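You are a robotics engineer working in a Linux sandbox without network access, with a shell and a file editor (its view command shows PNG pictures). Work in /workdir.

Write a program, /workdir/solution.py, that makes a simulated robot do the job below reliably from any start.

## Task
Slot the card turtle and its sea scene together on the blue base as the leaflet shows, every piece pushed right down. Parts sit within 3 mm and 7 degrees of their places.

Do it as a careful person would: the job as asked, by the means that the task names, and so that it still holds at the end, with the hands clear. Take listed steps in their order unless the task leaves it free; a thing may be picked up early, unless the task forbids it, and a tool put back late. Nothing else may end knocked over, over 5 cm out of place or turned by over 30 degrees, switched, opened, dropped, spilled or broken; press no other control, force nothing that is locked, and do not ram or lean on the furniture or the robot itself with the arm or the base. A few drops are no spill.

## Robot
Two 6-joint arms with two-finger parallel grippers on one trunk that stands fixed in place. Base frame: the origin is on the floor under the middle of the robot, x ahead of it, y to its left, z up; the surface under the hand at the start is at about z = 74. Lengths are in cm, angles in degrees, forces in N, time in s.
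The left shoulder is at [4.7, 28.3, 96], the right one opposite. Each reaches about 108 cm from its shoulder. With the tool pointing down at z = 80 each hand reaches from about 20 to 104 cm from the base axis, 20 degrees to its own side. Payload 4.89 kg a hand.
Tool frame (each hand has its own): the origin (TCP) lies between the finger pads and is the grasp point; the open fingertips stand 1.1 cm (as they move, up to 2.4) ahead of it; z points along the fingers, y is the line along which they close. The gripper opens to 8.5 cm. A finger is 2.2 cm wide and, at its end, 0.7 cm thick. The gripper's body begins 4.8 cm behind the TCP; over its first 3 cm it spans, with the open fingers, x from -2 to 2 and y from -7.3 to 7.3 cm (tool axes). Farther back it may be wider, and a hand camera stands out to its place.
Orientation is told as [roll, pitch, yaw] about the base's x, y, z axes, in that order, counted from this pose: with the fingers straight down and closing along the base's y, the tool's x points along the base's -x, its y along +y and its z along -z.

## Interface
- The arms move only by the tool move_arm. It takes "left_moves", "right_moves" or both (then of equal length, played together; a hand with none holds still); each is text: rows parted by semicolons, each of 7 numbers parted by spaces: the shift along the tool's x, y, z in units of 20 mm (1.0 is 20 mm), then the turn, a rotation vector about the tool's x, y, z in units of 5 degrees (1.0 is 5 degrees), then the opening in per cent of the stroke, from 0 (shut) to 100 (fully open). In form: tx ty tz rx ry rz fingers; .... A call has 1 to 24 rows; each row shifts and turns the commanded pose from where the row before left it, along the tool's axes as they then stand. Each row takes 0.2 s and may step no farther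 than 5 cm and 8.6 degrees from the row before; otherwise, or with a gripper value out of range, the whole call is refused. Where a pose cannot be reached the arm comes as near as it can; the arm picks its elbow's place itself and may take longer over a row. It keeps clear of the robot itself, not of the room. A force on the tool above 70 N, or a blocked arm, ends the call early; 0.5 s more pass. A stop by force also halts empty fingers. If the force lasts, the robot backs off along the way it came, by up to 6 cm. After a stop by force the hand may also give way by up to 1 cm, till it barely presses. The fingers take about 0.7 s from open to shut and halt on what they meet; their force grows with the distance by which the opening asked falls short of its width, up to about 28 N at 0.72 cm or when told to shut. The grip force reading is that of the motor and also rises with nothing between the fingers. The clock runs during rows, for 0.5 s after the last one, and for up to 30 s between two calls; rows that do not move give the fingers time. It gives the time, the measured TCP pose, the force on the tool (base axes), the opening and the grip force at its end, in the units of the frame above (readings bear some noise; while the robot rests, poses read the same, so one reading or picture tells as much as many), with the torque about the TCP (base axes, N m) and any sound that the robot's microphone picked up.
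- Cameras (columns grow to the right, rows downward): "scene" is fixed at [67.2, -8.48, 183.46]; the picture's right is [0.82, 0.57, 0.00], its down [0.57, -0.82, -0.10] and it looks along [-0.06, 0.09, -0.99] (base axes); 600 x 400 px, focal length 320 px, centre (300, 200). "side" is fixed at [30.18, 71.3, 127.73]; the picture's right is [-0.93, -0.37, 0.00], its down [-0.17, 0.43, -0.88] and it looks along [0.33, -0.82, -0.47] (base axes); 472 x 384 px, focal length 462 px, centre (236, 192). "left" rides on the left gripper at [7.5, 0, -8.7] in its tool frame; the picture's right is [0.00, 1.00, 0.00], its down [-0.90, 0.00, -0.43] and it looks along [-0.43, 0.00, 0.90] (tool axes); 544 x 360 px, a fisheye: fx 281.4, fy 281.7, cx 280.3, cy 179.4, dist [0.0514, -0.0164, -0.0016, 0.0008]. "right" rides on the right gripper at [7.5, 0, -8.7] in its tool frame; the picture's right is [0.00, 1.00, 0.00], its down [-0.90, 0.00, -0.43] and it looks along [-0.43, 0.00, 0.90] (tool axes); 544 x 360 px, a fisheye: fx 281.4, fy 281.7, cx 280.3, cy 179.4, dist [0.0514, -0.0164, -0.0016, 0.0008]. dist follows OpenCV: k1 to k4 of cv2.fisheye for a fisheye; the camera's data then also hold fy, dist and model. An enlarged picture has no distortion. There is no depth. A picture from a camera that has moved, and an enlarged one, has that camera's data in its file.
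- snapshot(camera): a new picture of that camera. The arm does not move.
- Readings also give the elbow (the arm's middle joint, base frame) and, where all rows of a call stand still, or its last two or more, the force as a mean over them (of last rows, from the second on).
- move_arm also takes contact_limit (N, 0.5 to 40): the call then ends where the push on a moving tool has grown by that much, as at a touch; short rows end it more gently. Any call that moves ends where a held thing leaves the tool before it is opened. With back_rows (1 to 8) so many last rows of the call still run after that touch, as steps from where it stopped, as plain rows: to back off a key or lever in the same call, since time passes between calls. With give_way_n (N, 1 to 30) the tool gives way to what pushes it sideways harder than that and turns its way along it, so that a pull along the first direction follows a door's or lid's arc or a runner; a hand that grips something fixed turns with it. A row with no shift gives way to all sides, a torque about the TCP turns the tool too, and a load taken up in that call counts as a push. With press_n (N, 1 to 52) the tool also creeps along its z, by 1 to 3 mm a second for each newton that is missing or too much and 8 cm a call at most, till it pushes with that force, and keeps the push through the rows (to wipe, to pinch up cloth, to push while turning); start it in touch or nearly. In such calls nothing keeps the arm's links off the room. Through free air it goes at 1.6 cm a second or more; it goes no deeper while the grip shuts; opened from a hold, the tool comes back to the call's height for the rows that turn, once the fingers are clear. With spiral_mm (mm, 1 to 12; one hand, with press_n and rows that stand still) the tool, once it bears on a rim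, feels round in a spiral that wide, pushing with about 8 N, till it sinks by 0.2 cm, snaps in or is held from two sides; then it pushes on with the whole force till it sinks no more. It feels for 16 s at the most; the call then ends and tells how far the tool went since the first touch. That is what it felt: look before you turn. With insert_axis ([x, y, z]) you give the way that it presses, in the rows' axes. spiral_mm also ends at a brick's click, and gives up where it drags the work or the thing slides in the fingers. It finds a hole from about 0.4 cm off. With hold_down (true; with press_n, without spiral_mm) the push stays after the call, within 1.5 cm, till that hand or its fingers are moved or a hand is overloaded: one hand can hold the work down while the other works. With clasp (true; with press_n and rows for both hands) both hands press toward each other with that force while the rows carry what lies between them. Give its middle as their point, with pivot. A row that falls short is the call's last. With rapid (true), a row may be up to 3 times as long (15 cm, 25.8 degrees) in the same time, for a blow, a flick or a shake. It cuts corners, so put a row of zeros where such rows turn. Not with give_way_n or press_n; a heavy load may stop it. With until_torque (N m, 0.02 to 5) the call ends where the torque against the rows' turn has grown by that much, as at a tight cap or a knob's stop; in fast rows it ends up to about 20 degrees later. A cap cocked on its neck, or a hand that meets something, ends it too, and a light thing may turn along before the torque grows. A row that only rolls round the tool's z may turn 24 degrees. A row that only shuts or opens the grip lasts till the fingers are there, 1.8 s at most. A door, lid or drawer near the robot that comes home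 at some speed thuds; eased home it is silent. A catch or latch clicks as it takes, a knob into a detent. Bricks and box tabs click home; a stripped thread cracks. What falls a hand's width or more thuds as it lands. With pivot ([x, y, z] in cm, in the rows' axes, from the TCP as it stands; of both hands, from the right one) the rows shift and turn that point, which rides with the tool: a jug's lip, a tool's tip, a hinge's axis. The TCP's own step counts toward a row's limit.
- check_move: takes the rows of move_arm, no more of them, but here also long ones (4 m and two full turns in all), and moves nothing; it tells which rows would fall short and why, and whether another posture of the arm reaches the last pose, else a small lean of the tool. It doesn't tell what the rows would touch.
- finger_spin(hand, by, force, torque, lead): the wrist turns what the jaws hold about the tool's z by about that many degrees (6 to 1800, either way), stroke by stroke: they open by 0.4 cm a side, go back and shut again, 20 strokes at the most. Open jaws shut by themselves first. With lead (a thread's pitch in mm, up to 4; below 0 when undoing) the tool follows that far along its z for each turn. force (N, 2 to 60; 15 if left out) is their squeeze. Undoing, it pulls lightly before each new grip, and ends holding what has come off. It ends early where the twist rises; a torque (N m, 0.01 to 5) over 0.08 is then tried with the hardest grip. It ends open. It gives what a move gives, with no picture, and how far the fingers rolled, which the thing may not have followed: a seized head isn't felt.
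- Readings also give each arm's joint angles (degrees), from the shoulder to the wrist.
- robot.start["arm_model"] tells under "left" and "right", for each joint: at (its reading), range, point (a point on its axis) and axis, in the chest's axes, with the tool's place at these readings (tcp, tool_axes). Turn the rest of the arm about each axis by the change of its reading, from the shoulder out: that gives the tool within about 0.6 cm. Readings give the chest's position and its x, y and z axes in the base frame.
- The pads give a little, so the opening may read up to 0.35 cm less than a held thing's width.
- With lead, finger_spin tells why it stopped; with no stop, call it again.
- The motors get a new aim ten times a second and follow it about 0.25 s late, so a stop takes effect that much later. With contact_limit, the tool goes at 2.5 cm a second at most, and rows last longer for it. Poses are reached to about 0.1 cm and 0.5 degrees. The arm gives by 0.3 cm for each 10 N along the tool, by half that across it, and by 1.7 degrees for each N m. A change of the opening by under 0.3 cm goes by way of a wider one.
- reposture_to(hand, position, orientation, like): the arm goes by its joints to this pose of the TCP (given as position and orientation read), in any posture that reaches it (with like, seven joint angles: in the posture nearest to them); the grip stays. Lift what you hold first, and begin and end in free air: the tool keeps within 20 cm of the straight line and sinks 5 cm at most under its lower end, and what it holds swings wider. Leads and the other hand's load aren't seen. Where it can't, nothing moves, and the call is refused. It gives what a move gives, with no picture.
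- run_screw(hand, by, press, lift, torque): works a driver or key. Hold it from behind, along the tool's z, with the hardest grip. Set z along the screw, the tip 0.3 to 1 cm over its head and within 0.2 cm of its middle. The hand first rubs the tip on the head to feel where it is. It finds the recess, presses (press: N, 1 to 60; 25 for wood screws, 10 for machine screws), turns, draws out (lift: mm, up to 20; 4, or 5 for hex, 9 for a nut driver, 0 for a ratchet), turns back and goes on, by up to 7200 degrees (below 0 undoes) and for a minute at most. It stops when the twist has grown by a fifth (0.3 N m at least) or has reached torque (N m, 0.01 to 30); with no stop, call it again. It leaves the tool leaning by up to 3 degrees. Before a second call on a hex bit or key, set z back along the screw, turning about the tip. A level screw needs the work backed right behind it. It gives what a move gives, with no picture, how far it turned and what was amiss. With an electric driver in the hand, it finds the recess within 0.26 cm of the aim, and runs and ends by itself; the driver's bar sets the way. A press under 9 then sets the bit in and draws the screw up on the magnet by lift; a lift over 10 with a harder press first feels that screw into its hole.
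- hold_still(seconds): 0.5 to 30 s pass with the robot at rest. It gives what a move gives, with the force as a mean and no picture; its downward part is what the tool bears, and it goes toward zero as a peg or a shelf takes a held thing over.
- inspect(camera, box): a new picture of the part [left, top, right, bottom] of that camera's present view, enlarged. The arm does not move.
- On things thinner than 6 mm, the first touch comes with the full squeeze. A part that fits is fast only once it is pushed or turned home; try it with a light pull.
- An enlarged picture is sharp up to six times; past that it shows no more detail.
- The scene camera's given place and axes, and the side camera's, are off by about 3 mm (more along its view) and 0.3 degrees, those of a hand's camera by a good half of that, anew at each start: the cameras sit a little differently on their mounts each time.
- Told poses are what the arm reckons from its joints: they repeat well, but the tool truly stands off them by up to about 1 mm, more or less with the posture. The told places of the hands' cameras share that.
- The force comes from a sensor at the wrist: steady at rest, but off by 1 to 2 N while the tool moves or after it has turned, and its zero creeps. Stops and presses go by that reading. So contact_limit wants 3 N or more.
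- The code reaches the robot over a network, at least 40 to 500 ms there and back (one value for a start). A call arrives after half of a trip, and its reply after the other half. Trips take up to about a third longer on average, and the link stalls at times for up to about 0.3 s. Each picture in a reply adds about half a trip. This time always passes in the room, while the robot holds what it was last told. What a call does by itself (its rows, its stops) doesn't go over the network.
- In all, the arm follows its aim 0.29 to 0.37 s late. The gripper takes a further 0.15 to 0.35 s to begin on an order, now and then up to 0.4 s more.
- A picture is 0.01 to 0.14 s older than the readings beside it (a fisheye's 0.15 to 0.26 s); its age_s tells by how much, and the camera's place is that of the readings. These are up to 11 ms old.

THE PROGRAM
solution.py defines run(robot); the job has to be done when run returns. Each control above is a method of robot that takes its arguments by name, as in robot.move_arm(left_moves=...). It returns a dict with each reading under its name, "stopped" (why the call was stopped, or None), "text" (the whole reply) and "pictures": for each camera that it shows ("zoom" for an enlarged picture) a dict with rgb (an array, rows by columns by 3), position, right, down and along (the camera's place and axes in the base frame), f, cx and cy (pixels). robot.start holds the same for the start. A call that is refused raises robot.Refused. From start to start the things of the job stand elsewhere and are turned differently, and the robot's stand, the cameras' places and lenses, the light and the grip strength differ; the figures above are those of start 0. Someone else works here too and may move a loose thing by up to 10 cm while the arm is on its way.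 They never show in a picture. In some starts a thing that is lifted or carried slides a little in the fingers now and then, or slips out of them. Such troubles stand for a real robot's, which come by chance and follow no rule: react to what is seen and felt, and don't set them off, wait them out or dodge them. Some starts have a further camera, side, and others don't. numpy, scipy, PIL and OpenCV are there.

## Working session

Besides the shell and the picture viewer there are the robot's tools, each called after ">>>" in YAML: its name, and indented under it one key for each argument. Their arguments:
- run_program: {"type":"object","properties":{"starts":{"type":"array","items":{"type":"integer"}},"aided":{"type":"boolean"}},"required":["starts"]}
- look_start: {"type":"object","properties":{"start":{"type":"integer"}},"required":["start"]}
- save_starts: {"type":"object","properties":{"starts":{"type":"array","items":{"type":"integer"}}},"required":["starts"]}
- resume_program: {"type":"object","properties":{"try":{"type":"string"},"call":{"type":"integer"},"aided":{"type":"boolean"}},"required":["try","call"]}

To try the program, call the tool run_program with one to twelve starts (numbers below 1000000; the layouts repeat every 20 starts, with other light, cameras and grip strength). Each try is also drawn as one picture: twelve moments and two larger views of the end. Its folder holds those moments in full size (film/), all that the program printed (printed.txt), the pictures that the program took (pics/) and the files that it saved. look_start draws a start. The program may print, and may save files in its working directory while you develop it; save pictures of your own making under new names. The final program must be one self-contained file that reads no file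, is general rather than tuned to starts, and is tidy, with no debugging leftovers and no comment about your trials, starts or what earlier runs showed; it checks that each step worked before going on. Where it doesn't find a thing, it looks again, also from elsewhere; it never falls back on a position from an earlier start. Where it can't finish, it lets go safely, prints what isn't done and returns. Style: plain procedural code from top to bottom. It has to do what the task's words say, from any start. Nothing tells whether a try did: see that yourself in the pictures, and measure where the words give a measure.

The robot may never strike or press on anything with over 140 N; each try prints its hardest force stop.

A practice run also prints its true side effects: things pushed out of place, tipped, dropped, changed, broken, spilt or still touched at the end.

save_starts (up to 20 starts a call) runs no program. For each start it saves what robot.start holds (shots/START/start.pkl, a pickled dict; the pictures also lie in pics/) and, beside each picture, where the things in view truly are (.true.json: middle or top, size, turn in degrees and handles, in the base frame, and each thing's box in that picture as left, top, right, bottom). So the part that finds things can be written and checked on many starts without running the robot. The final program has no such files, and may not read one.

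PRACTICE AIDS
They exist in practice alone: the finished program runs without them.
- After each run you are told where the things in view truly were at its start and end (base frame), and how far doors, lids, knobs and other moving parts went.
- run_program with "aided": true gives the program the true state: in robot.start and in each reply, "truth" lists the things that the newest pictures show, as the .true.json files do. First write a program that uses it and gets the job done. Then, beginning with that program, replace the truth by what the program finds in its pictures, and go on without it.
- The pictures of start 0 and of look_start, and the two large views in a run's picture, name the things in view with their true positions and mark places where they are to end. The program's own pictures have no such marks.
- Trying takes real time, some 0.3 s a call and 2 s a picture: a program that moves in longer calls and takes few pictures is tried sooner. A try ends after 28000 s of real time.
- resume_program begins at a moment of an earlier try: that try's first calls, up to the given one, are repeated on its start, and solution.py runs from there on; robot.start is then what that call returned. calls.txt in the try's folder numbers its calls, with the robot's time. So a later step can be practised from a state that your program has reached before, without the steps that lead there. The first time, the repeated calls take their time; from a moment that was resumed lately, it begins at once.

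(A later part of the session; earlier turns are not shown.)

```bash
cd /workdir && cat src/h_look.py src/i_handle.py
```

```text
# ---------------------------------------------------------------- looking for the pieces

AROUND = [(0, 22), (80, 20), (-70, 12), (130, 10), (0, -12), (40, 0)]  # yaw and lean of views from all sides


def hand_for(spot):
    return "left" if spot[0] < 0 else "right"


def middle_of(piece):
    return place(piece.pose, piece.kind.middle)


def frame_for(kind, at, spare=1.0):
    """Points that a picture of the piece at that pose has to take in."""
    return place(at, box_around(kind.outline.min(0) - spare, kind.outline.max(0) + spare))


def look(job, hand, points):
    view = photograph(job, hand, points)
    analyse(view, job.balance[hand])
    return view


def look_at(job, hand, piece, at, spare=1.0):
    return evidence(look(job, hand, frame_for(piece.kind, at, spare)), piece.kind, others(job, piece))


def go_to_view(job, hand, target, choices, opening=STROKE):
    """Takes the hand to the first of the views that is open to it, and tells whether there was one."""
    for distance, yaw, lean, above in choices:
        goal = viewpoint(job, hand, target, distance, SIDE[hand] * yaw, lean, above)
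        if np.abs(aim(job, hand) - goal).max() < 0.3:
            return True
        if in_reach(job, hand, goal) and is_clear(goal, hand_boxes(opening), obstacles(job, hand)):
            try:
                travel(job, hand, goal, opening)
                return True
            except Trouble as trouble:
                print("Looking from elsewhere: %s" % trouble)
    return False


def upright(at):
    """The pose without its lean."""
    return shift(*at[:3, 3]) @ turn("z", np.degrees(np.arctan2(at[1, 0], at[0, 0]))) @ UPRIGHT


def survey(job):
    """Finds the pieces in the racks and gives each the nearest place that is meant for its kind."""
    wanted, found = [name for name, _, _ in LEAFLET], []
    for yaw, lean in ((0, 20), (25, 28), (-25, 12)):
        racks = {}
        for hand in HANDS if wanted else ():
            centres = [np.array([29 * SIDE[hand], y, 2]) for y in (-10, 0, 10)]
            views = [look(job, hand, box_around(centre - (13, 3, 2), centre + (13, 3, 2))) for centre in centres
                     if go_to_view(job, hand, centre, [(34, yaw, lean, 10)])]
            if views:
                racks[hand] = (views, centres[0] - (12, 4, 2), centres[-1] + (12, 4, 10))
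        for one in find_in_racks(racks, wanted, found):
            found.append(one)
            wanted.remove(one.kind.name)
    for name in PIECES:
        pieces = [piece for piece in job.pieces if piece.kind.name == name]
        poses = [upright(one.pose) for one in found if one.kind.name == name]
        order = min(permutations(pieces, len(poses)),
                    key=lambda order: sum(np.linalg.norm((piece.place - at)[:2, 3]) for piece, at in zip(order, poses)))
        for piece, at in zip(order, poses):
            piece.pose, piece.home, piece.last, piece.standing = at, at, at[:2, 3], True


def find_in_slot(job, piece):
    """Has a close look at a piece that should stand in its rack, and tells whether it does."""
    hand = hand_for(middle_of(piece))
    if not go_to_view(job, hand, middle_of(piece), [(28, yaw, 22, 12) for yaw in (0, 20, 40)], READY):
        return False
    found = fit([look_at(job, hand, piece, piece.pose)], piece.kind, piece.pose, (0.3, 0, 0.3, 1, 0.7, 0))
    if found.quality < SURE or np.any(np.abs(difference(piece.home, found.pose)) > (0.5, 0.5, 0.5, 6, 4, 4)):
        return False
    piece.pose = upright(found.pose)
    return True


def search_around(job, piece, centre, radius, distance, count):
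    """The best fit of the piece within the radius of a point, from several sides; None if it is out of sight."""
    hand, views = hand_for(centre), []
    low, high = np.r_[centre[:2] - radius, TABLE], np.r_[centre[:2] + radius, 11]
    park(job, OTHER[hand])
    for yaw, lean in AROUND:
        if len(views) < count and go_to_view(job, hand, centre, [(distance, yaw, lean, 12)]):
            sphere = centre + radius * np.r_[np.eye(3), -np.eye(3)]
            views.append(evidence(look(job, hand, sphere), piece.kind, others(job, piece)))
    if len(views) < 2:
        return None
    found = find_fallen(views, piece.kind, low, high)
    # Standing in a slot and lying flat are the likeliest ways to come to rest, so they win a near tie.
    guesses = [(at, (0.2, 0.3, 0.1, 2, 1, 2)) for at in (piece.home, piece.place)
               if at is not None and np.linalg.norm(at[:2, 3] - centre[:2]) < radius]
    if abs(found.pose[2, 2]) > 0.98:
        normal = found.pose[:3, 2] * np.sign(found.pose[2, 2])
        level = pose(axes=Rotation.align_vectors([(0, 0, 1)], [normal])[0].as_matrix())
        guesses.append((shift(*middle_of(found)) @ level @ shift(*-middle_of(found)) @ found.pose, (0.15, 0.15, 0.1, 0, 0, 2)))
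    likely = max((fit(views, piece.kind, at, spread) for at, spread in guesses), key=lambda one: one.score, default=found)
    return likely if likely.score > 0.95 * found.score else found


def is_supported(job, piece, at):
    """Whether the piece could rest at that pose."""
    points = place(at, piece.kind.cloud)
    return np.minimum(points[:, 2] - ground(points), cKDTree(obstacles(job, but=piece)).query(points)[0]).min() < 0.9


def hunt(job, piece, everywhere):
    """Finds a piece however it lies: first where it was last, then, unless it is plain there, all over the tray."""
    finds, radius = [], 2.5 + np.linalg.norm(piece.kind.outline - piece.kind.middle, axis=1).max()
    for spot in [piece.last, *((x, y) for y in (0, 14, -14) for x in (-29, 0, 29))]:
        rough = search_around(job, piece, np.r_[spot, 1], 16, 38, 3)
        if rough and rough.quality > 0.7 * SURE:
            close = search_around(job, piece, middle_of(rough), radius, 29, 4)
            finds += [close] if close and close.quality > SURE and is_supported(job, piece, close.pose) else []
        if finds and finds[-1].score > PLAIN and not everywhere:
            break
    if not finds:
        raise Trouble("it is nowhere to be seen")
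    found = max(finds, key=lambda one: one.score)
    # What has fallen rests on the tray or the table.
    points = place(found.pose, piece.kind.cloud)
    afloat = (points[:, 2] - ground(points)).min() - CARD / 2 * abs(found.pose[2, 2])
    piece.pose, piece.last = shift(0, 0, -afloat * (abs(afloat) < 0.35 and abs(found.pose[2, 2]) > 0.3)) @ found.pose, middle_of(found)[:2]
    piece.standing = piece.home is not None and misplacement(piece, piece.home)[0] < 0.4


def misplacement(piece, wanted):
    """How far the piece is from a pose, with 22 degrees counted as 1 cm, and that pose as nearly turned as may be."""
    centre, results = shift(*piece.kind.middle), []
    for at in (wanted, wanted @ turn("y", 180))[:1 + piece.kind.symmetric]:
        error = difference(at @ centre, piece.pose @ centre)
        results.append((max(np.linalg.norm(error[:3]), np.linalg.norm(error[3:]) / 22), at))
    return min(results, key=lambda result: result[0])


def is_in_slot(piece):
    """Whether the piece is in its place, though it may lean or stand proud."""
    error = difference(misplacement(piece, piece.place)[1], piece.pose)
    return np.all(np.abs(error) < (0.7, 0.7 if piece.kind.tab else 3.8, 0.7, 12, 12, 12))


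def watch(job, hand, piece, choice=0):
    """Takes the free hand to where it sees the piece's face just above its place."""
    target = piece.place[:3, 3] + (0, 0, hover_height(piece.kind) + piece.kind.middle[1] - 0.5)
    yaws = (35, 20, 50) if piece.kind.tab else (75, 60, 90)
    return go_to_view(job, hand, target, [(distance, yaw, 20, -14) for yaw in yaws[choice:] for distance in (34, 38)])


def observe(job, piece):
    """Has the free hand see how the piece sits in the fingers, and tells whether it could."""
    holder, kind, random = tool(job, piece.hand), piece.kind, np.random.default_rng(0)
    expected, pads = holder @ inverse(piece.grip.pose), place(piece.grip.pose, (0, 0, 1.4))
    views = [look_at(job, OTHER[piece.hand], piece, expected, 2)]
    found = fit(views, kind, expected, (0.4, 0.8, 0, 0, 0, 6), pads)
    turns = nudges(random.uniform(-1, 1, (12000, 6)) * (2.5, 2.5, 0, 0, 0, 180))
    turns[::2] = turns[::2] @ turn("y", 180)
    other_way = best_fits(views, kind, expected @ shift(*pads) @ turns @ shift(*-pads), (0.3, 0.3, 0, 0, 0, 5), 2)[0]
    if other_way.score > found.score + 0.1:
        found = other_way
    if found.quality < SURE:
        return False
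    # The slot that a piece came from tells its place in the fingers better than a picture does, unless it has slid.
    if not piece.standing or np.any(np.abs(difference(expected, found.pose)[[0, 1, 5]]) > (0.3, 0.25, 1.5)):
        piece.grip = SimpleNamespace(pose=inverse(found.pose) @ holder, width=CARD)
    return True


def looks_seated(piece, views):
    found = fit(views, piece.kind, piece.place, (0.2, 0.3, 0, 2, 0, 2))
    return found.quality > SURE and misplacement(found, piece.place)[0] < SEATED


# ---------------------------------------------------------------- handling the pieces

def is_held(job, hand, width):
    return abs(job.reading[hand + "_opening"] - width) < (0.18 if width == CARD else 0.9)


def check_held(job, piece):
    if not is_held(job, piece.hand, piece.grip.width):
        raise Trouble("it is not in the %s hand" % piece.hand)


def take_hold(job, piece, plan):
    """Closes the fingers on the piece where it is."""
    hand, grip = plan.hand, plan.grip
    piece.failed.append(plan.goal)
    travel(job, hand, backed_off(job, hand, plan.goal, plan.opening), plan.opening)
    if grip.width == CARD:
        drive(job, hand, [plan.goal], step=0.5, contact_limit=6)
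    else:
        # Feel for the ground, then leave room for the fingertips to swing forward.
        swing = fingertip(grip.width) - fingertip(plan.opening)
        drive(job, hand, [plan.goal @ shift(0, 0, -0.7)], step=0.5, contact_limit=5)
        if drive(job, hand, [plan.goal @ shift(0, 0, swing + 0.35)], step=0.12, contact_limit=4):
            drive(job, hand, [aim(job, hand) @ shift(0, 0, 0.03 - swing)])
    if difference(plan.goal, tool(job, hand))[2] < -0.7:
        raise Trouble("the %s hand met something on its way in" % hand)
    drive(job, hand, [], opening=SHUT, rest=3)
    if not is_held(job, hand, grip.width):
        raise Trouble("the %s hand missed it" % hand)
    piece.grip = SimpleNamespace(pose=grip.pose @ inverse(plan.goal) @ tool(job, hand), width=grip.width)
    if piece.standing:
        piece.grip = SimpleNamespace(pose=grip.pose @ shift(*difference(plan.goal, tool(job, hand))[:3] * (1, 0, 1)), width=CARD)
    piece.hand, piece.last, piece.pose = hand, middle_of(piece)[:2], None


def pick_up(job, piece, plan):
    if piece.standing and SIDE[plan.hand] * plan.goal[0, 3] > 17:
        watch(job, OTHER[plan.hand], piece)
    else:
        park(job, OTHER[plan.hand])
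    take_hold(job, piece, plan)
    move(job, plan.hand, shift(0, 0, 3) @ aim(job, plan.hand), step=0.5, contact_limit=15)
    check_held(job, piece)
    piece.failed.pop()


def open_spots(job, hand):
    """Points on this hand's rack, the farthest from all pieces first."""
    spots, points = plane_grid(SIDE[hand] * np.arange(21, 36, 3.5), np.arange(-5, 6, 2.5)).reshape(-1, 3), obstacles(job)
    return sorted(spots, key=lambda spot: 0.1 * np.linalg.norm(spot) - min(9, np.linalg.norm(points - spot, axis=1).min(initial=9)))


def meeting_pose(job, giver, held, taken):
    """A pose of the piece at which both hands have it, each leaning towards its own side."""
    across, up = held[:3, 2] - taken[:3, 2], 0.05 * held[:3, 0] - held[:3, 2] - taken[:3, 2]
    axes = Rotation.align_vectors([(-SIDE[giver], 0, 0), (0, 0, 1)], [across, up], weights=(np.inf, 1))[0].as_matrix()
    card = pose(axes=axes) @ shift(*-place(taken, (0, 0, 1.4)))
    height, points = 9 + 0.4 * max(0, lean_of(card @ held) - 45), obstacles(job)
    for rise in (0, 3, 6, 10):
        for spot in [*open_spots(job, giver), *((x * SIDE[giver], -3, 0) for x in (17, 14, 11))]:
            for heading in (0, 20, -20, 40, -40):
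                at = shift(*spot) @ shift(0, 0, height + rise) @ turn("z", heading) @ card
                if (in_reach(job, giver, at @ held, at @ held @ shift(0, 0, -8))
                        and in_reach(job, OTHER[giver], at @ taken, at @ taken @ shift(0, 0, -8))
                        and all(is_clear(shift(0, 0, -3) @ at @ grip, hand_boxes(6), points) for grip in (held, taken))):
                    return at
    raise Trouble("the hands cannot meet")


def hand_over(job, piece):
    """Passes the piece to the other hand, for a grip with which it can be slotted in."""
    giver, taker = piece.hand, OTHER[piece.hand]
    grip = plan_handover(piece.grip, takers(job, piece, taker))[1]
    if grip is None:
        raise Trouble("the %s hand finds nowhere to take it" % taker)
    park(job, taker)
    travel(job, giver, meeting_pose(job, giver, piece.grip.pose, grip.pose) @ piece.grip.pose, load=piece)
    check_held(job, piece)
    piece.last = tool(job, giver)[:2, 3]
    goal = tool(job, giver) @ inverse(piece.grip.pose) @ grip.pose
    travel(job, taker, goal @ shift(0, 0, -grip.depth - 4), TAKING)
    move(job, taker, goal, step=0.5, contact_limit=8)
    drive(job, taker, [], opening=SHUT, rest=3)
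    if not is_held(job, taker, CARD):
        raise Trouble("the %s hand missed it" % taker)
    opening = piece.grip.width + 1
    piece.hand, piece.grip, piece.standing = taker, grip, False
    drive(job, giver, [], opening=opening, rest=2)
    move(job, giver, aim(job, giver) @ shift(0, 0, -8), step=2)
    check_held(job, piece)


def height_left(job, piece, target):
    return (tool(job, piece.hand) @ inverse(piece.grip.pose))[2, 3] - target[2, 3]


def press_home(job, piece, target, feel=False):
    """Lowers the held piece into its place and presses it down; feeling round for the slot, if asked to."""
    hand, seat = piece.hand, target @ piece.grip.pose
    drive(job, hand, [shift(0, 0, -0.1) @ seat], step=0.4, contact_limit=5)
    check_held(job, piece)
    left = height_left(job, piece, target)
    way = dict(spiral_mm=4) if feel and left > 0.6 else dict(give_way_n=2)
    drive(job, hand, [], rest=int(np.clip(6 + 10 * left, 6, 24)), press_n=8, insert_axis=[-float(part) for part in seat[2, :3]], **way)
    check_held(job, piece)


def let_go(job, piece, at):
    hand = piece.hand
    drive(job, hand, [shift(0, 0, 0.3) @ aim(job, hand)])
    drive(job, hand, [], opening=AJAR, rest=2)
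    piece.hand, piece.pose, piece.last, piece.standing = None, at, at[:2, 3], False
    move(job, hand, backed_off(job, hand, aim(job, hand), AJAR), step=1.5)


def insert(job, piece):
    """Carries the piece to its place and slots it in, unless it has slid too far in the fingers for that."""
    hand, hover = piece.hand, shift(0, 0, hover_height(piece.kind))
    target = plan_insertion(job, piece, hand, piece.grip, obstacles(job))[1]
    travel(job, hand, hover @ target @ piece.grip.pose, load=piece)
    for attempt in range(3):
        check_held(job, piece)
        piece.last, before = target[:2, 3], piece.grip
        if not any(watch(job, OTHER[hand], piece, choice) and observe(job, piece) for choice in range(3)) and not piece.standing:
            raise Trouble("its place in the fingers is not to be seen")
        target = plan_insertion(job, piece, hand, piece.grip, obstacles(job))[1]
        if target is None:
            return
        if piece.grip is not before:
            goal = hover @ target @ piece.grip.pose
            if np.abs(difference(aim(job, hand), goal)[3:]).max() > 20:
                travel(job, hand, goal, load=piece)
            move(job, hand, goal, step=1)
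        press_home(job, piece, target, feel=attempt > 0)
        if height_left(job, piece, target) > 0.35:
            piece.standing = False
            observe(job, piece)
        if height_left(job, piece, target) < (0.45 if piece.kind.tab else 2.3 if attempt < 2 else 3.6):
            return let_go(job, piece, target)
        move(job, hand, shift(0, 0, hover[2, 3] - height_left(job, piece, target)) @ aim(job, hand), step=1)
    raise Trouble("it does not go in")


def straighten(job, piece, plan):
    """Presses down, upright, a piece that is in its slot but leans or stands proud."""
    target = misplacement(piece, piece.place)[1]
    park(job, OTHER[plan.hand])
    take_hold(job, piece, plan)
    press_home(job, piece, target)
    let_go(job, piece, target)


def put_down(job, piece):
    """Lays the held piece down on a free part of a rack."""
    hand, goals = piece.hand, []
    park(job, OTHER[hand])
    for spot in open_spots(job, hand)[:5]:
        for heading in (0, 90, -90, 180):
            turned = turn("z", heading) @ pose(axes=aim(job, hand)[:3, :3])
            points = place(turned @ inverse(piece.grip.pose), piece.kind.outline)
            goals.append(shift(*(spot - (*points[:, :2].mean(0), points[:, 2].min() - 2.5))) @ turned)
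    goal = next((goal for goal in goals if in_reach(job, hand, goal)), goals[0])
    travel(job, hand, goal, load=piece)
    drive(job, hand, [shift(0, 0, -2.5) @ goal], step=0.4, contact_limit=4)
    drive(job, hand, [], opening=piece.grip.width + 2, rest=3)
    piece.hand, piece.last, piece.standing = None, goal[:2, 3], False
    drive(job, hand, [aim(job, hand) @ shift(0, 0, -6)], step=1.5)


def drag(job, piece):
    """Slides a piece that the fingers cannot get at towards free space, and tells whether there was a way."""
    hand, points = hand_for(middle_of(piece)), obstacles(job, but=piece)
    own, boxes, tree = place(piece.pose, piece.kind.cloud), hand_boxes(SHUT), cKDTree(obstacles(job, but=piece))
    spots = sorted(place(piece.pose, piece.kind.area[::7]), key=lambda spot: np.linalg.norm(spot - own.mean(0)))
    touches = [shift(*spot) @ pointing_down(SIDE[hand] * yaw) @ shift(0, 0, -fingertip(SHUT)) for spot in spots for yaw in (0, 45, 90, -45)]
    ways = []
    for way in [turn("z", angle)[:3, 0] * length for angle in range(0, 360, 30) for length in (2, 4, 7)]:
        passed = [own + way * part for part in (0.25, 0.5, 0.75, 1)]
        room = [tree.query(cloud)[0].min() for cloud in (own, *passed)]
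        blocked = min(room) < min(room[0], 0.6) - 0.1 or any(np.any(ground(cloud) > cloud[:, 2] + 0.3) for cloud in passed)
        if not blocked and np.mean(ground(passed[-1]) > TABLE) >= np.mean(ground(own) > TABLE):
            ways.append((min(room[-1], 5) + 2 * np.mean(ground(passed[-1]) == 0) - 0.1 * np.linalg.norm(way), way))
    for _, way in sorted(ways, key=lambda entry: -entry[0]):
        for touch in touches:
            path = [shift(*way * part) @ touch for part in (0, 0.5, 1)]
            if in_reach(job, hand, *path) and all(gap(goal, boxes, points) > 0.2 for goal in path):
                park(job, OTHER[hand])
                travel(job, hand, backed_off(job, hand, touch, SHUT), SHUT)
                drive(job, hand, [shift(0, 0, -1) @ touch], step=0.3, contact_limit=3)
                drive(job, hand, [shift(*way) @ aim(job, hand)], step=0.3, press_n=4)
                move(job, hand, backed_off(job, hand, aim(job, hand), SHUT), step=1.5)
                piece.last = middle_of(piece)[:2] + way[:2]
                return True
    return False


def back_off(job, piece):
    """After a mishap: notes whether the piece is still held, and draws the empty hands away from it."""
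    if piece.hand and not is_held(job, piece.hand, piece.grip.width):
        piece.last, piece.hand = (piece.last + tool(job, piece.hand)[:2, 3]) / 2, None
    piece.standing = False
    for hand in HANDS:
        if hand != piece.hand and tool(job, hand)[2, 3] < 20:
            drive(job, hand, [], opening=max(AJAR, job.opening[hand], job.reading[hand + "_opening"] + 0.5 * (job.opening[hand] == SHUT)), rest=2)
            drive(job, hand, [aim(job, hand) @ shift(0, 0, -5)], step=1.5)
```

```bash
cd /workdir && cat src/j_run.py dev/log.py dev/common.py dev/odd.sh dev/sub.py dev/t_flat.py
```

```text
# ---------------------------------------------------------------- the job

SEATED = 0.25  # how near its place a piece has to be seen


def is_seated(job, piece):
    """Looks from the piece's own side whether it is right down in its place."""
    hand = hand_for(piece.place[:2, 3])
    park(job, OTHER[hand])
    choices = [(30, 45, 22, 8), (30, 0, 0, 8)] if piece.kind.tab else [(30, 90, 25, 5), (30, 70, 25, 5)]
    return any(go_to_view(job, hand, middle_of(piece), [choice]) and looks_seated(piece, [look_at(job, hand, piece, piece.place)])
               for choice in choices)


def build(job, piece):
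    """Gets one piece into its place from wherever it is, and tells whether that worked."""
    mishaps = straightened = stuck = 0
    for _ in range(14):
        try:
            if piece.hand and mishaps > 1:
                put_down(job, piece)
            if not piece.hand:
                mishaps = 0
                if not (piece.standing and find_in_slot(job, piece)):
                    hunt(job, piece, everywhere=stuck == 1)
                off = misplacement(piece, piece.place)[0]
                # A seated arch must never be drawn out again, for it would lift the ribs with it.
                if off < SEATED + straightened * (0.08 if piece.kind.tab else 0.25):
                    return True
                plan = plan_pick(job, piece)
                if plan is None:
                    stuck += not drag(job, piece)
                    if stuck > 2:
                        return False
                    continue
                if is_in_slot(piece) and straightened < 2 and plan.direct:
                    straightened += 1
                    straighten(job, piece, plan)
                    continue
                pick_up(job, piece, plan)
            if plan_insertion(job, piece, piece.hand, piece.grip, obstacles(job))[1] is None:
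                hand_over(job, piece)
                continue
            watcher = OTHER[piece.hand]
            insert(job, piece)
            if piece.hand:
                continue
            # The arches hide one another from the watching hand.
            if piece.kind.tab and looks_seated(piece, [look_at(job, watcher, piece, piece.place)]) or is_seated(job, piece):
                return True
        except Trouble as trouble:
            print("%s: %s" % (piece.kind.name, trouble))
            mishaps += 1
            back_off(job, piece)
    if piece.hand:
        put_down(job, piece)
    return False


def inspect_all(job):
    """The figures that do not look right in a last view from each side; the shell's pieces hold one another."""
    doubtful = []
    for hand in HANDS:
        park(job, OTHER[hand])
        centre = np.array([6 * SIDE[hand], 0, 3])
        views = [look(job, hand, box_around(centre - (8, 11, 3), centre + (8, 11, 5))) for yaw in (0, 50)
                 if go_to_view(job, hand, centre, [(36, yaw, 25, 8)])]
        for piece in job.pieces:
            if piece.kind.name in FIGURES and hand_for(piece.place[:2, 3]) == hand:
                if not looks_seated(piece, [evidence(view, piece.kind, others(job, piece)) for view in views]):
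                    doubtful.append(piece)
    return [piece for piece in doubtful if not is_seated(job, piece)]


def new_piece(name, x, y):
    kind = KINDS[name]
    return SimpleNamespace(
        kind=kind, place=shift(x, y, 0) @ turn("z", 0 if kind.tab else 90) @ UPRIGHT,
        pose=None,  # where it is, if that is known and it is not held
        home=None, standing=False,  # its slot in the rack, and whether it stands there or was drawn straight from there
        last=np.zeros(2),  # where to look for it first
        hand=None, grip=None,  # who holds it, and how
        failed=[],  # tool poses at which taking it has failed
        done=False)


def new_job(robot):
    start = robot.start
    return SimpleNamespace(
        robot=robot, reading=start, pieces=[new_piece(*entry) for entry in LEAFLET],
        arm={hand: measure_arm(start, hand) for hand in HANDS},
        aim={hand: told_pose(start, hand) for hand in HANDS},
        opening=dict.fromkeys(HANDS, STROKE),
        base=dict.fromkeys(HANDS, turn("z", -90)),  # the base's pose in the robot's frame, as each arm finds it
        mount={hand: inverse(told_pose(start, hand)) @ camera_pose(start["pictures"][hand]) for hand in HANDS},
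        mount_error=dict.fromkeys(HANDS, np.eye(4)), balance={})


def assemble(job):
    find_base(job)
    for hand in HANDS:
        calibrate(job, hand)
        park(job, hand)
    survey(job)
    waiting = iter(job.pieces)
    for step in STEPS:
        pieces = [next(waiting) for _ in step]
        for piece in pieces * 2:
            piece.done = piece.done or build(job, piece)
        if not all(piece.done for piece in pieces):
            raise Trouble("a step of the leaflet cannot be finished")
    for piece in inspect_all(job):
        piece.done = build(job, piece)


def run(robot):
    job = new_job(robot)
    try:
        assemble(job)
    except (Trouble, robot.Refused) as trouble:
        print("Stopped: %s" % trouble)
    for hand in HANDS:
        try:
            for piece in job.pieces:
                if piece.hand == hand:
                    put_down(job, piece)
            park(job, hand)
        except (Trouble, robot.Refused) as trouble:
            print("Clearing away: %s" % trouble)
    missing = [piece.kind.name for piece in job.pieces if not piece.done]
    print("Not in place: " + ", ".join(missing) if missing else "All pieces are in place.")


# ---- dev logging
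import pickle, time, traceback
CAP = 4500
_run = run
def run(robot):
    np.set_printoptions(precision=2, suppress=True, linewidth=200); G = globals(); t0 = time.time(); S = SimpleNamespace(job=None, n=0, piece=None, last=None, stack=[], drops=[], rng=None)
    def say(*a): print('%4.0f' % S.job.reading['t'], *a)
    def desc(T): return 'at %s u%s n%s' % (T[:3, 3], T[:3, 0], T[:3, 2])
    def state(job): return dict(pieces=[dict(vars(p), kind=p.kind.name) for p in job.pieces], base=dict(job.base), aim=dict(job.aim), opening=dict(job.opening), balance=dict(job.balance), reading={k: x for k, x in job.reading.items() if k not in ('pictures', 'truth', 'arm_model')}, cur=[p is S.piece for p in job.pieces].index(True) if S.piece else None)
    def wrap(name, before=None, after=None):
        f = G[name]
        def g(*a, **k):
            if before: before(*a, **k)
            S.stack.append(name)
            try: r = f(*a, **k)
            finally: S.stack.pop()
            if after: after(r, *a, **k)
            return r
        G[name] = g
    class Rb:
        def __getattr__(s, n):
            if n == 'inspect':
                def f(**k): S.last = robot.inspect(**k); return S.last
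                return f
            return getattr(robot, n)
    def made(r, *a): S.job = r; r.robot = Rb(); S.rng = np.random.default_rng(int(abs(robot.start['pictures']['scene']['position'][0]) * 1000) + SEED)
    wrap('new_job', after=made)
    def shot(v, job, hand, pts):
        if time.time() - t0 > CAP and S.stack != ['final', 'photograph'] and S.stack != ['final']: raise TimeoutError('dev time cap')
        pickle.dump(dict(tag=' '.join(S.stack), hand=hand, view=vars(v), truth=S.last.get('truth'), balance=job.balance.get(hand), state=state(job)), open('v%03d.pkl' % S.n, 'wb')); S.n += 1
    wrap('photograph', after=shot)
    def drove(s, job, hand, goals, **k):
        if s and 'as was asked' not in s: say('  stop', S.stack[-3:], hand, s[:90], tool(job, hand)[:3, 3], job.reading[hand + '_opening'])
        elif not s and goals:
            e = difference(goals[-1], tool(job, hand))
            if np.abs(e[:3]).max() > 0.45 or np.abs(e[3:]).max() > 1.5: say('  off', S.stack[-3:], hand, goals[-1][:3, 3], e)
    wrap('drive', after=drove)
    wrap('calibrate', after=lambda r, job, h: say(h, job.base[h][:3, 3], difference(np.eye(4), job.mount_error[h])))
    wrap('survey', after=lambda r, job: say('survey missing', [p.kind.name for p in job.pieces if p.pose is None], S.n))
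    def begin(job, p): S.piece = p; say('==', p.kind.name, p.place[:2, 3], 'v%d' % S.n, 'real %.0f' % (time.time() - t0)); S.drops = [1] * int(S.rng.random() < DROP(p))
    wrap('build', before=begin, after=lambda r, job, p: r or say('FAILED', p.kind.name))
    def fitted(r, views, kind, guess, *a, **k):
        if S.stack and S.stack[-1] in ('find_in_slot', 'observe', 'looks_seated'):
            e = difference(guess, r.pose); odd = r.quality < 0.7 or np.abs(e[:3]).max() > 0.2 or np.abs(e[3:]).max() > 2.5
            if odd or VERBOSE: say('  fit', S.stack[-1], kind.name, e, 'q %.2f s %.2f' % (r.quality, r.score), 'v%d' % (S.n - 1))
    wrap('fit', after=fitted)
    for n in ('find_in_slot', 'observe', 'best_fits', 'hunt', 'travel', 'insert', 'pick_up', 'let_go', 'back_off', 'watch', 'inspect_all'): wrap(n)
    wrap('looks_seated', after=lambda r, p, v: r or say('  NOT SEATED?', p.kind.name))
    def searched(r, job, p, c, rad, *a):
        tr = [(t['centre'], t['tilt']) for t in (S.last.get('truth') or []) if r and np.linalg.norm(np.array(t['centre']) - place(job.base['right'], middle_of(r))) < 2]
        say('  search', c, 'v%d' % (S.n - 1), r and ('q %.2f s %.2f mid %s ' % (r.quality, r.score, middle_of(r)) + desc(r.pose)), [(place(inverse(job.base['right']), c_), t) for c_, t in tr])
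    wrap('search_around', after=searched)
    def planned(r, job, p):
        if not p.standing or not r or lean_of(r.goal) > 1:
            say('  plan', r and '%s cost %.2f width %.1f depth %.2f lean %.0f tip %s ax %s open %.1f' % (r.hand, r.cost, r.grip.width, r.grip.depth, lean_of(r.goal), place(r.grip.pose, (0, 0, 2.3)), r.grip.pose[:3, 2], r.opening))
    wrap('plan_pick', after=planned)
    wrap('take_hold', after=lambda r, job, p, plan: p.standing or say('  took', difference(plan.goal, tool(job, plan.hand)), job.reading[plan.hand + '_opening'], job.reading[plan.hand + '_wrist_force']))
    wrap('meeting_pose', after=lambda r, job, g, a, b: say('  meet', r[:3, 3], 'lean %.0f' % lean_of(r @ a), 'taker tip', place(b, (0, 0, 2.4)), b[:3, 2]))
    wrap('hand_over', after=lambda r, job, p: say('  handed over'))
    def pressed(r, job, p, target, feel=False):
        left = height_left(job, p, target)
        if abs(left) > 0.2 or feel or VERBOSE: say('  pressed left %.2f' % left, feel, difference(target @ p.grip.pose, tool(job, p.hand)))
    wrap('press_home', after=pressed)
    for n in ('straighten', 'put_down', 'drag'): wrap(n, before=lambda *a, n=n: say('  ' + n))
    mv = G['move']
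    def move2(job, hand, *goals, **k):
        p = S.piece
        if S.drops and p and p.hand == hand and S.stack[-2:] == ['insert', 'travel'] and goals:
            a, b = aim(job, hand), goals[-1]; d = np.linalg.norm((b - a)[:2, 3])
            if d > 1 and S.rng.random() < max(0.35, d / 22):
                path = sweep(job, hand, a, b, 0.5); mv(job, hand, path[S.rng.integers(len(path))]); S.drops.pop(); say('  DROP', tool(job, hand)[:3, 3])
                drive(job, hand, [], opening=0.8, rest=1); drive(job, hand, [shift(0, 0, 4) @ aim(job, hand)]); drive(job, hand, [], opening=SHUT, rest=2); raise Trouble('dropped on purpose')
        return mv(job, hand, *goals, **k)
    G['move'] = move2
    try: _run(robot)
    except TimeoutError: print('TIME CAP'); return
    except Exception: print(traceback.format_exc()); return
    job = S.job; S.stack = ['final']
    if not any(p.hand for p in job.pieces): go_to_view(job, 'right', (0, 0, 3), [(38, 0, 20, 8)]); photograph(job, 'right', box_around((-14, -12, 0), (14, 12, 10))); park(job, 'right')
    print('real', time.time() - t0)
_run2 = run
def run(robot):
    _run2(robot); print('.' * 1500)
import sys; sys.path.insert(0,'/workdir/dev')
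from data import *
import glob as _g
for _f in sorted(_g.glob('/workdir/src/*.py')): exec(compile(open(_f).read(),_f,'exec'))
P = [('long', 'left', 11.6, 32.9, 0, 0, 4.6, 0), ('short', 'left', 0, 32.7, -3, 0, 3.9, 0), ('short', 'right', 0, -32.7, 3, 0, 3.9, 0),
     ('large', 'left', 5.8, 32.7, 0, 0, 4.2, 1.5), ('medium', 'left', -5.8, 33.3, 0, 2.7, 3.9, 1.5), ('medium', 'right', -5.8, -32.3, 0, -2.7, 3.9, -1.5),
     ('small', 'left', -11.6, 32.3, 0, 5.4, 2.7, 1.5), ('small', 'right', -11.6, -31.9, 0, -5.4, 2.7, -1.5),
     ('head', 'left', 5.8, 21.25, 0, 10.1, 4.2, 0.4), ('tail', 'right', -11.6, -23.15, 0, -9.6, 0.9, 0),
     ('lflip', 'left', -5.8, 22.25, -7.3, 4.6, 1.7, 0), ('sflip', 'right', -5.8, -21.85, -7.3, -5.0, 1.1, 0),
     ('lflip', 'right', 5.8, -25.35, 7.3, 4.6, 1.7, 0), ('sflip', 'left', -11.6, 23.4, 7.3, -5.0, 1.1, 0),
     ('sign', 'right', 11.6, -32.9, 10.1, 0, 9.0, 0), ('weed', 'left', 11.6, 19.7, 10.1, 10.8, 6.8, 0), ('weed', 'right', 11.6, -22.3, 10.1, -10.8, 6.8, 0),
     ('star', 'left', 0, 20.85, -10.1, 10.8, 1.9, 0), ('coral', 'right', 5.8, -33.3, -10.1, -0.4, 2.0, 0), ('fish', 'right', 0, -20.9, -10.1, -10.6, 1.9, 0)]
LONG={'long':'long rib','short':'short rib','large':'large arch','medium':'medium arch','small':'small arch','head':'head','tail':'tail','lflip':'large flipper','sflip':'small flipper','sign':'sign','weed':'seaweed','star':'starfish','coral':'coral','fish':'fish'}
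def rack_pose(k):
    nm,h,rx,ry=P[k][:4]; return shift(-ry,rx,-1.0 if abs(P[k][7])>1 else 0)@turn('x',90)
def face(view,T,ur,vr,res,side=0.15):
    g=plane_grid(np.arange(*ur,res),np.arange(vr[1],vr[0],-res))+(0,0,side); return sample(view.rgb,project(view,place(T,g)))
def gridded(im,ur,vr,res):
    im=im.copy()
    for u in range(int(np.ceil(ur[0])),int(ur[1])+1):
        for v in range(int(np.ceil(vr[0])),int(vr[1])+1): cv2.circle(im,(int(round((u-ur[0])/res)),int(round((vr[1]-v)/res))),1,(255,0,255) if u and v else (255,255,255),-1)
    return im
def balanced(run):
    A=views(run)
    for h in HANDS:
        c=np.mean([np.median(sample(d['view'].rgb,project(d['view'],plane_grid(np.arange(-10,10,1.),np.arange(-9,9,1.)))).reshape(-1,3),0) for d in A if d['tag']=='cal' and d['hand']==h],0)
        for d in A:
            if d['hand']==h: d['balance']=np.array(BASE_BLUE)/c
    return A
def overlay(view,kind,T,im=None,col=(255,0,255)):
    im=view.rgb.copy() if im is None else im; side=np.sign(place(inverse(T),view.pose[:3,3])[2])*0.15
    for p in project(view,place(T,kind.lines+(0,0,side))): cv2.circle(im,(int(p[0]*16),int(p[1]*16)),12,col,-1,cv2.LINE_AA,4)
    cv2.polylines(im,[np.int32(project(view,place(T,kind.outline+(0,0,side)))*16)],True,(0,0,255),1,cv2.LINE_AA,4); return im
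def target_pose(k):
    nm,h,rx,ry,px,py,tip,off=P[k]; return shift(-py,px,0)@turn('z',90*(abs(off)>1))@UPRIGHT
PAL=dict(dark=(0,0,0),teal=(0,150,150),green=(0,110,0),lime=(150,230,60),yellow=(240,220,0),orange=(255,130,0),brown=(120,50,20),red=(255,0,0),pink=(255,130,200),purple=(130,0,220),white=(230,230,230),wood=(200,180,140),blue=(110,170,230),pale=(128,128,128),tan=(170,130,90))
def labelled(view): return np.uint8([PAL[c] for c in COLOURS])[view.colour]
def fake_job(x0=64,y0=0,done=0):
    st=pickle.load(open('/workdir/shots/0/start.pkl','rb'))
    job=SimpleNamespace(robot=SimpleNamespace(start=st),reading=dict(st),base=dict.fromkeys(HANDS,shift(x0,y0,76.3)@turn('z',-90)),opening=dict.fromkeys(HANDS,1.0),aim={},arm={h:measure_arm(st,h) for h in HANDS},
        mount={h:inverse(told_pose(st,h))@camera_pose(st['pictures'][h]) for h in HANDS},pieces=[])
    order=[2,0,1,3,4,5,6,7,8,9,12,13,10,11,14,15,16,18,17,19]
    for i,(k,(name,x,y)) in enumerate(zip(order,LEAFLET)):
        kind=KINDS[name]; T=shift(x,y,0)@turn('z',0 if kind.tab else 90)@UPRIGHT
        if name=='small flipper': k=11 if y>0 else 13
        job.pieces.append(SimpleNamespace(kind=kind,place=T,pose=T if i<done else rack_pose(k),standing=True,failed=[],hand=None,grip=None))
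    for h in HANDS: fake_set(job,h,shift(37*SIDE[h],-14,25)@pointing_down(0))
    return job
def fake_set(job,h,T):
    W=job.base[h]@T; job.aim[h]=W; job.reading[h+'_position']=W[:3,3]; job.reading[h+'_orientation']=Rotation.from_matrix(W[:3,:3]@np.diag([-1.,1,-1])).as_euler('xyz',degrees=True)
def load(run,i):
    d=pickle.load(open(f'/workdir/runs/{run}/v{i:03d}.pkl','rb')); d['view']=SimpleNamespace(**d['view']); return d
def job_of(d):
    st=d['state']; job=fake_job(); job.base=st['base']; job.aim=st['aim']; job.opening=st['opening']; job.balance=st['balance']; job.reading=st['reading']
    job.pieces=[SimpleNamespace(**dict(p,kind=KINDS[p['kind']])) for p in st['pieces']]
    return job,(job.pieces[st['cur']] if st['cur'] is not None else None)
#!/bin/bash
# prints the unusual lines of a run's log
grep -v "^\.\.\.\.\." /workdir/runs/$1/printed.txt | awk '/==/{h=$0; next} /fit looks_seated/{next} /fit (find_in_slot|observe).*q (1|2)\./{next} /NOT SEATED\? small flipper/{next} /pressed left -?0.[01].* False/{next} /survey missing \[\]|^ *[0-9]+ (left|right) \[/{next} {if(h){print h; h=""} print}' | sed -e 's/(array(//; s/  */ /g; s/ at \[[^]]*\]//; s/-0\. /0 /g; s/; the commanded pose.*\[/ [/' | cut -c1-${2:-190}
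def sub(f,*pairs):
    f=f if '/' in f else '/workdir/src/'+f
    s=open(f).read()
    for a,b in pairs:
        if isinstance(a,tuple):
            i=s.index(a[0]); j=s.index(a[1],i) if a[1] else len(s); s=s[:i]+b+s[j:]
        else:
            assert a in s,(f,a); s=s.replace(a,b)
    open(f,'w').write(s)
exec(open('/workdir/dev/common.py').read())
rng=np.random.default_rng(int(sys.argv[1]))
def move(job,hand,*g,**k): fake_set(job,hand,g[-1])
def drive(job,hand,g,**k):
    if g: fake_set(job,hand,g[-1])
from collections import Counter
C=Counter()
for it in range(int(sys.argv[2])):
    n=int(rng.integers(20)); job=fake_job(*[(64,0),(74,2),(54,7),(69,-8)][it%4],done=n); p=job.pieces[n]; p.standing=False
    a,b=p.pose[:2,3],p.place[:2,3]; pts=obstacles(job,but=p); tree=cKDTree(pts[:,:2])
    for _ in range(300):
        c=a+(b-a)*rng.uniform()+rng.normal(0,2,2); T=shift(*c,0.15)@turn('z',rng.uniform(0,360))@turn('x',rng.choice([0,180]))@shift(*-p.kind.middle)
        o=place(T,p.kind.area)
        if tree.query(o[:,:2])[0].min()>0.3 and np.mean(ground(o)==0)>0.6: break
    else: print('no room',p.kind.name); continue
    p.pose=T; t=time.time(); r=plan_pick(job,p); note=''
    for k in range(2):
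        if r is None:
            try: drag(job,p); d=p.last-middle_of(p)[:2]; p.pose=shift(*d,0)@p.pose; r=plan_pick(job,p); note+=' drag %s'%d
            except Trouble: note+=' NODRAG'; break
    C[(bool(r),bool(note))]+=1
    if r: 
        g=plan_handover(r.grip,takers(job,p,OTHER[r.hand]))[1]
        try: m=meeting_pose(job,r.hand,r.grip.pose,g.pose); note+=' meet %s lean %.0f'%(m[:3,3],lean_of(m@r.grip.pose))+(' ok' if plan_insertion(job,p,OTHER[r.hand],g,pts)[1] is not None else ' TWICE')
        except Trouble as e: note+=' NOMEET'
    print(p.kind.name,c,'%.0fs'%(time.time()-t),r and '%s cost %.1f w %.1f d %.2f lean %.0f'%(r.hand,r.cost,r.grip.width,r.grip.depth,lean_of(r.goal)),note,flush=True)
print(C)
```

```bash
cd /workdir && ls runs | tail -20 && dev/odd.sh 016_start23 170 | head -70
```

```text
014_start19
014_start5
014_start7
014_start9
015_start10
015_start11
015_start14
015_start15
015_start17
015_start18
015_start19
015_start6
016_start20
016_start21
016_start22
016_start23
016_start24
016_start25
016_start27
016_start28
 71 == short rib [0. 3.] v18 real 226
 120 DROP [-32.67 0.95 8.03]
short rib: dropped on purpose
 150 search [-32.67 0.48 1. ] v21 q 0.61 s 0.21 mid [-32.7 0.9 3.54] u[1. 0. 0.01] n[ 0. -1. 0.02] [[-32.57, 0.93, 3.42]), 0)]
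 179 search [-32.7 0.9 3.54] v25 q 0.83 s 0.22 mid [-32.66 0.92 3.51] u[1. 0. 0.] n[ 0. -1. 0.01] [[-32.57, 0.93, 3.42]), 0)]
 179 plan left cost 0.09 width 0.3 depth 3.40 lean 1 tip [ 0. 2.71 0 ] ax [ 0. -1. -0.] open 2.0
 190 took [ 0.02 0.03 -0.08 0.13 -0.05 -0.16] 0.28 [0.4, 0.3, 0.1]
 210 == long rib [0. 0.] v28 real 435
 232 DROP [-33.39 0.41 14.82]
long rib: dropped on purpose
 262 search [-33.11 6.04 1. ] v31 q 1.15 s 0.82 mid [-32.9 -2.74 2.28] u[ 1. -0.03 -0.03] n[-0.04 -0.58 -0.81] [[-32.77, -2.77, 2.22]), 54)]
 292 search [-32.9 -2.74 2.28] v35 q 1.49 s 0.88 mid [-32.89 -2.75 2.28] u[-1. 0.02 0.03] n[0.04 0.58 0.82] [[-32.77, -2.77, 2.22]), 54)]
 292 plan left cost 5.83 width 0.3 depth 1.90 lean 19 tip [-6.5 3.81 0 ] ax [ 0. -1. -0.] open 3.8
long rib: the left hand missed it
 326 search [-32.89 -2.75 1. ] v38 q 1.11 s 0.64 mid [-32.94 -2.78 2.34] u[-1. -0.01 0.02] n[0.01 0.59 0.81] [[-32.77, -2.77, 2.32]), 54)]
 356 search [-32.94 -2.78 2.34] v42 q 1.48 s 0.87 mid [-32.93 -2.79 2.31] u[ 1. 0.01 -0.02] n[-0.01 -0.58 -0.81] [[-32.77, -2.77, 2.32]), 54)]
 356 plan left cost 5.84 width 0.3 depth 2.40 lean 19 tip [ 6.5 3.31 0 ] ax [ 0. -1. -0.] open 3.8
long rib: the left hand missed it
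 396 search [-32.93 -2.79 1. ] v45 q 1.08 s 0.67 mid [-32.93 -2.63 2.19] u[1. 0.05 0. ] n[ 0.03 -0.54 -0.84] [[-32.77, -2.67, 2.12]), 57)]
 425 search [-32.93 -2.63 2.19] v49 q 1.44 s 0.93 mid [-32.9 -2.63 2.18] u[ 1. 0.05 0 ] n[ 0.03 -0.53 -0.85] [[-32.77, -2.67, 2.12]), 57)]
 425 plan left cost 6.27 width 0.3 depth 2.40 lean 24 tip [-7.26 1.99 0 ] ax [ 0.26 -0.97 0 ] open 3.8
long rib: the left hand missed it
 458 search [-32.9 -2.63 1. ] v52 q 1.13 s 0.64 mid [-32.87 -2.83 2.3 ] u[-1. 0 0.05] n[0.04 0.6 0.8 ] [[-32.67, -2.87, 2.22]), 53)]
 488 search [-32.87 -2.83 2.3 ] v56 q 1.48 s 0.85 mid [-32.83 -2.83 2.29] u[ 1. 0. -0.05] n[-0.04 -0.59 -0.8 ] [[-32.67, -2.87, 2.22]), 53)]
 488 plan left cost 6.00 width 0.3 depth 2.40 lean 18 tip [ 6.5 3.31 0 ] ax [ 0. -1. -0.] open 3.8
long rib: the left hand missed it
 521 search [-32.83 -2.83 1. ] v59 q 1.12 s 0.64 mid [-32.94 -2.79 2.35] u[ 1. 0.03 -0.01] n[ 0.01 -0.59 -0.81] [[-32.77, -2.77, 2.32]), 54)]
 551 search [-32.94 -2.79 2.35] v63 q 1.47 s 0.87 mid [-32.91 -2.79 2.34] u[-1. -0.03 0.01] n[-0.01 0.58 0.81] [[-32.77, -2.77, 2.32]), 54)]
 551 plan left cost 6.25 width 0.3 depth 2.40 lean 19 tip [-6.5 3.31 0 ] ax [ 0. -1. -0.] open 3.8
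long rib: the left hand missed it
 590 search [-32.91 -2.79 1. ] v66 q 1.08 s 0.67 mid [-32.91 -2.62 2.2 ] u[1. 0.08 0. ] n[ 0.04 -0.54 -0.84] [[-32.77, -2.67, 2.12]), 57)]
 620 search [-32.91 -2.62 2.2 ] v70 q 1.49 s 0.93 mid [-32.88 -2.63 2.15] u[ 1. 0.08 0 ] n[ 0.04 -0.53 -0.85] [[-32.77, -2.67, 2.12]), 57)]
 620 plan left cost 6.32 width 0.3 depth 2.40 lean 30 tip [ 5.13 2.88 0 ] ax [-0.5 -0.87 0 ] open 3.8
long rib: the left hand missed it
 657 search [-32.88 -2.63 1. ] v73 q 1.18 s 0.93 mid [-33.02 -1.61 0.14] u[1. 0.05 0. ] n[ 0. 0. -1.] [[-32.87, -1.67, 0.02]), 90)]
 687 search [-33.02 -1.61 0.14] v77 q 1.53 s 1.23 mid [-32.99 -1.62 0.14] u[ 1. 0.05 0 ] n[0 0 -1.] [[-32.87, -1.67, 0.02]), 90)]
 687 plan left cost 4.43 width 4.4 depth 0.15 lean 0 tip [0 -1.4 0.28] ax [0. 0. 1.] open 5.8
 706 took [ 0.05 -0.04 0.08 -0.03 0.11 0.07] 4.4 [-0.1, 0.7, 2.2]
 708 meet [-19.71 -4.62 8.91] lean 45 taker tip [-0.5 3.41 0 ] [ 0. -1. -0.]
 733 handed over
 842 == medium arch [-2.7 0. ] v86 real 1513
 862 DROP [-16.31 -3.39 12.74]
medium arch: dropped on purpose
 890 search [-24.77 -4.6 1. ] v89 q 1.16 s 0.34 mid [-15.42 -2.24 3.2 ] u[-0.62 -0.79 0. ] n[-0.79 0.62 0. ] [[-15.27, -2.28, 3.13]), 0)]
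 917 search [-15.42 -2.24 3.2 ] v93 q 1.71 s 0.61 mid [-15.4 -2.25 3.18] u[-0.62 -0.78 0. ] n[-0.78 0.62 0. ] [[-15.27, -2.28, 3.13]), 0)]
 917 plan left cost 0.54 width 0.3 depth 2.90 lean 0 tip [ 1.5 3.61 0 ] ax [ 0. -1. -0.] open 2.0
 931 took [-0.06 -0.01 -0.01 -0.02 -0.27 0.13] 0.32 [-0.1, 0.0, 0.4]
 964 == medium arch [2.7 0. ] v96 real 1721
 985 DROP [12.06 -0.96 12.96]
medium arch: dropped on purpose
1012 search [22.2 -3.41 1. ] v99 q 1.15 s 0.95 mid [10.92 -3.1 0. ] u[-0.17 0.99 0 ] n[0. 0. 1.] [[11.03, -3.19, 0.04]), 90)]
1039 search [10.92 -3.1 0. ] v103 q 2.05 s 1.75 mid [10.93 -3.11 0.09] u[-0.17 0.99 0 ] n[0 0. 1.] [[11.03, -3.19, 0.04]), 90)]
1039 plan right cost 4.33 width 6.4 depth 0.15 lean 0 tip [-2.14 2.95 -0.66] ax [ 0. 0. -1.] open 7.8
1057 took [-0.08 0.26 0.07 -0.89 -0.17 -0.48] 6.36 [-5.1, 5.3, 14.7]
1059 off ['build', 'pick_up'] right [11.31 -5.19 4.71] [ 0.1 -0.23 0.62 1. 0.1 0.2 ]
1059 meet [24.5 -4.17 6.09] lean 45 taker tip [ 1.5 3.51 0 ] [ 0. -1. -0.]
1080 handed over
1579 == fish [ 10.6 -10.1] v146 real 3117
All pieces are in place.
real 3234.3774416446686
```

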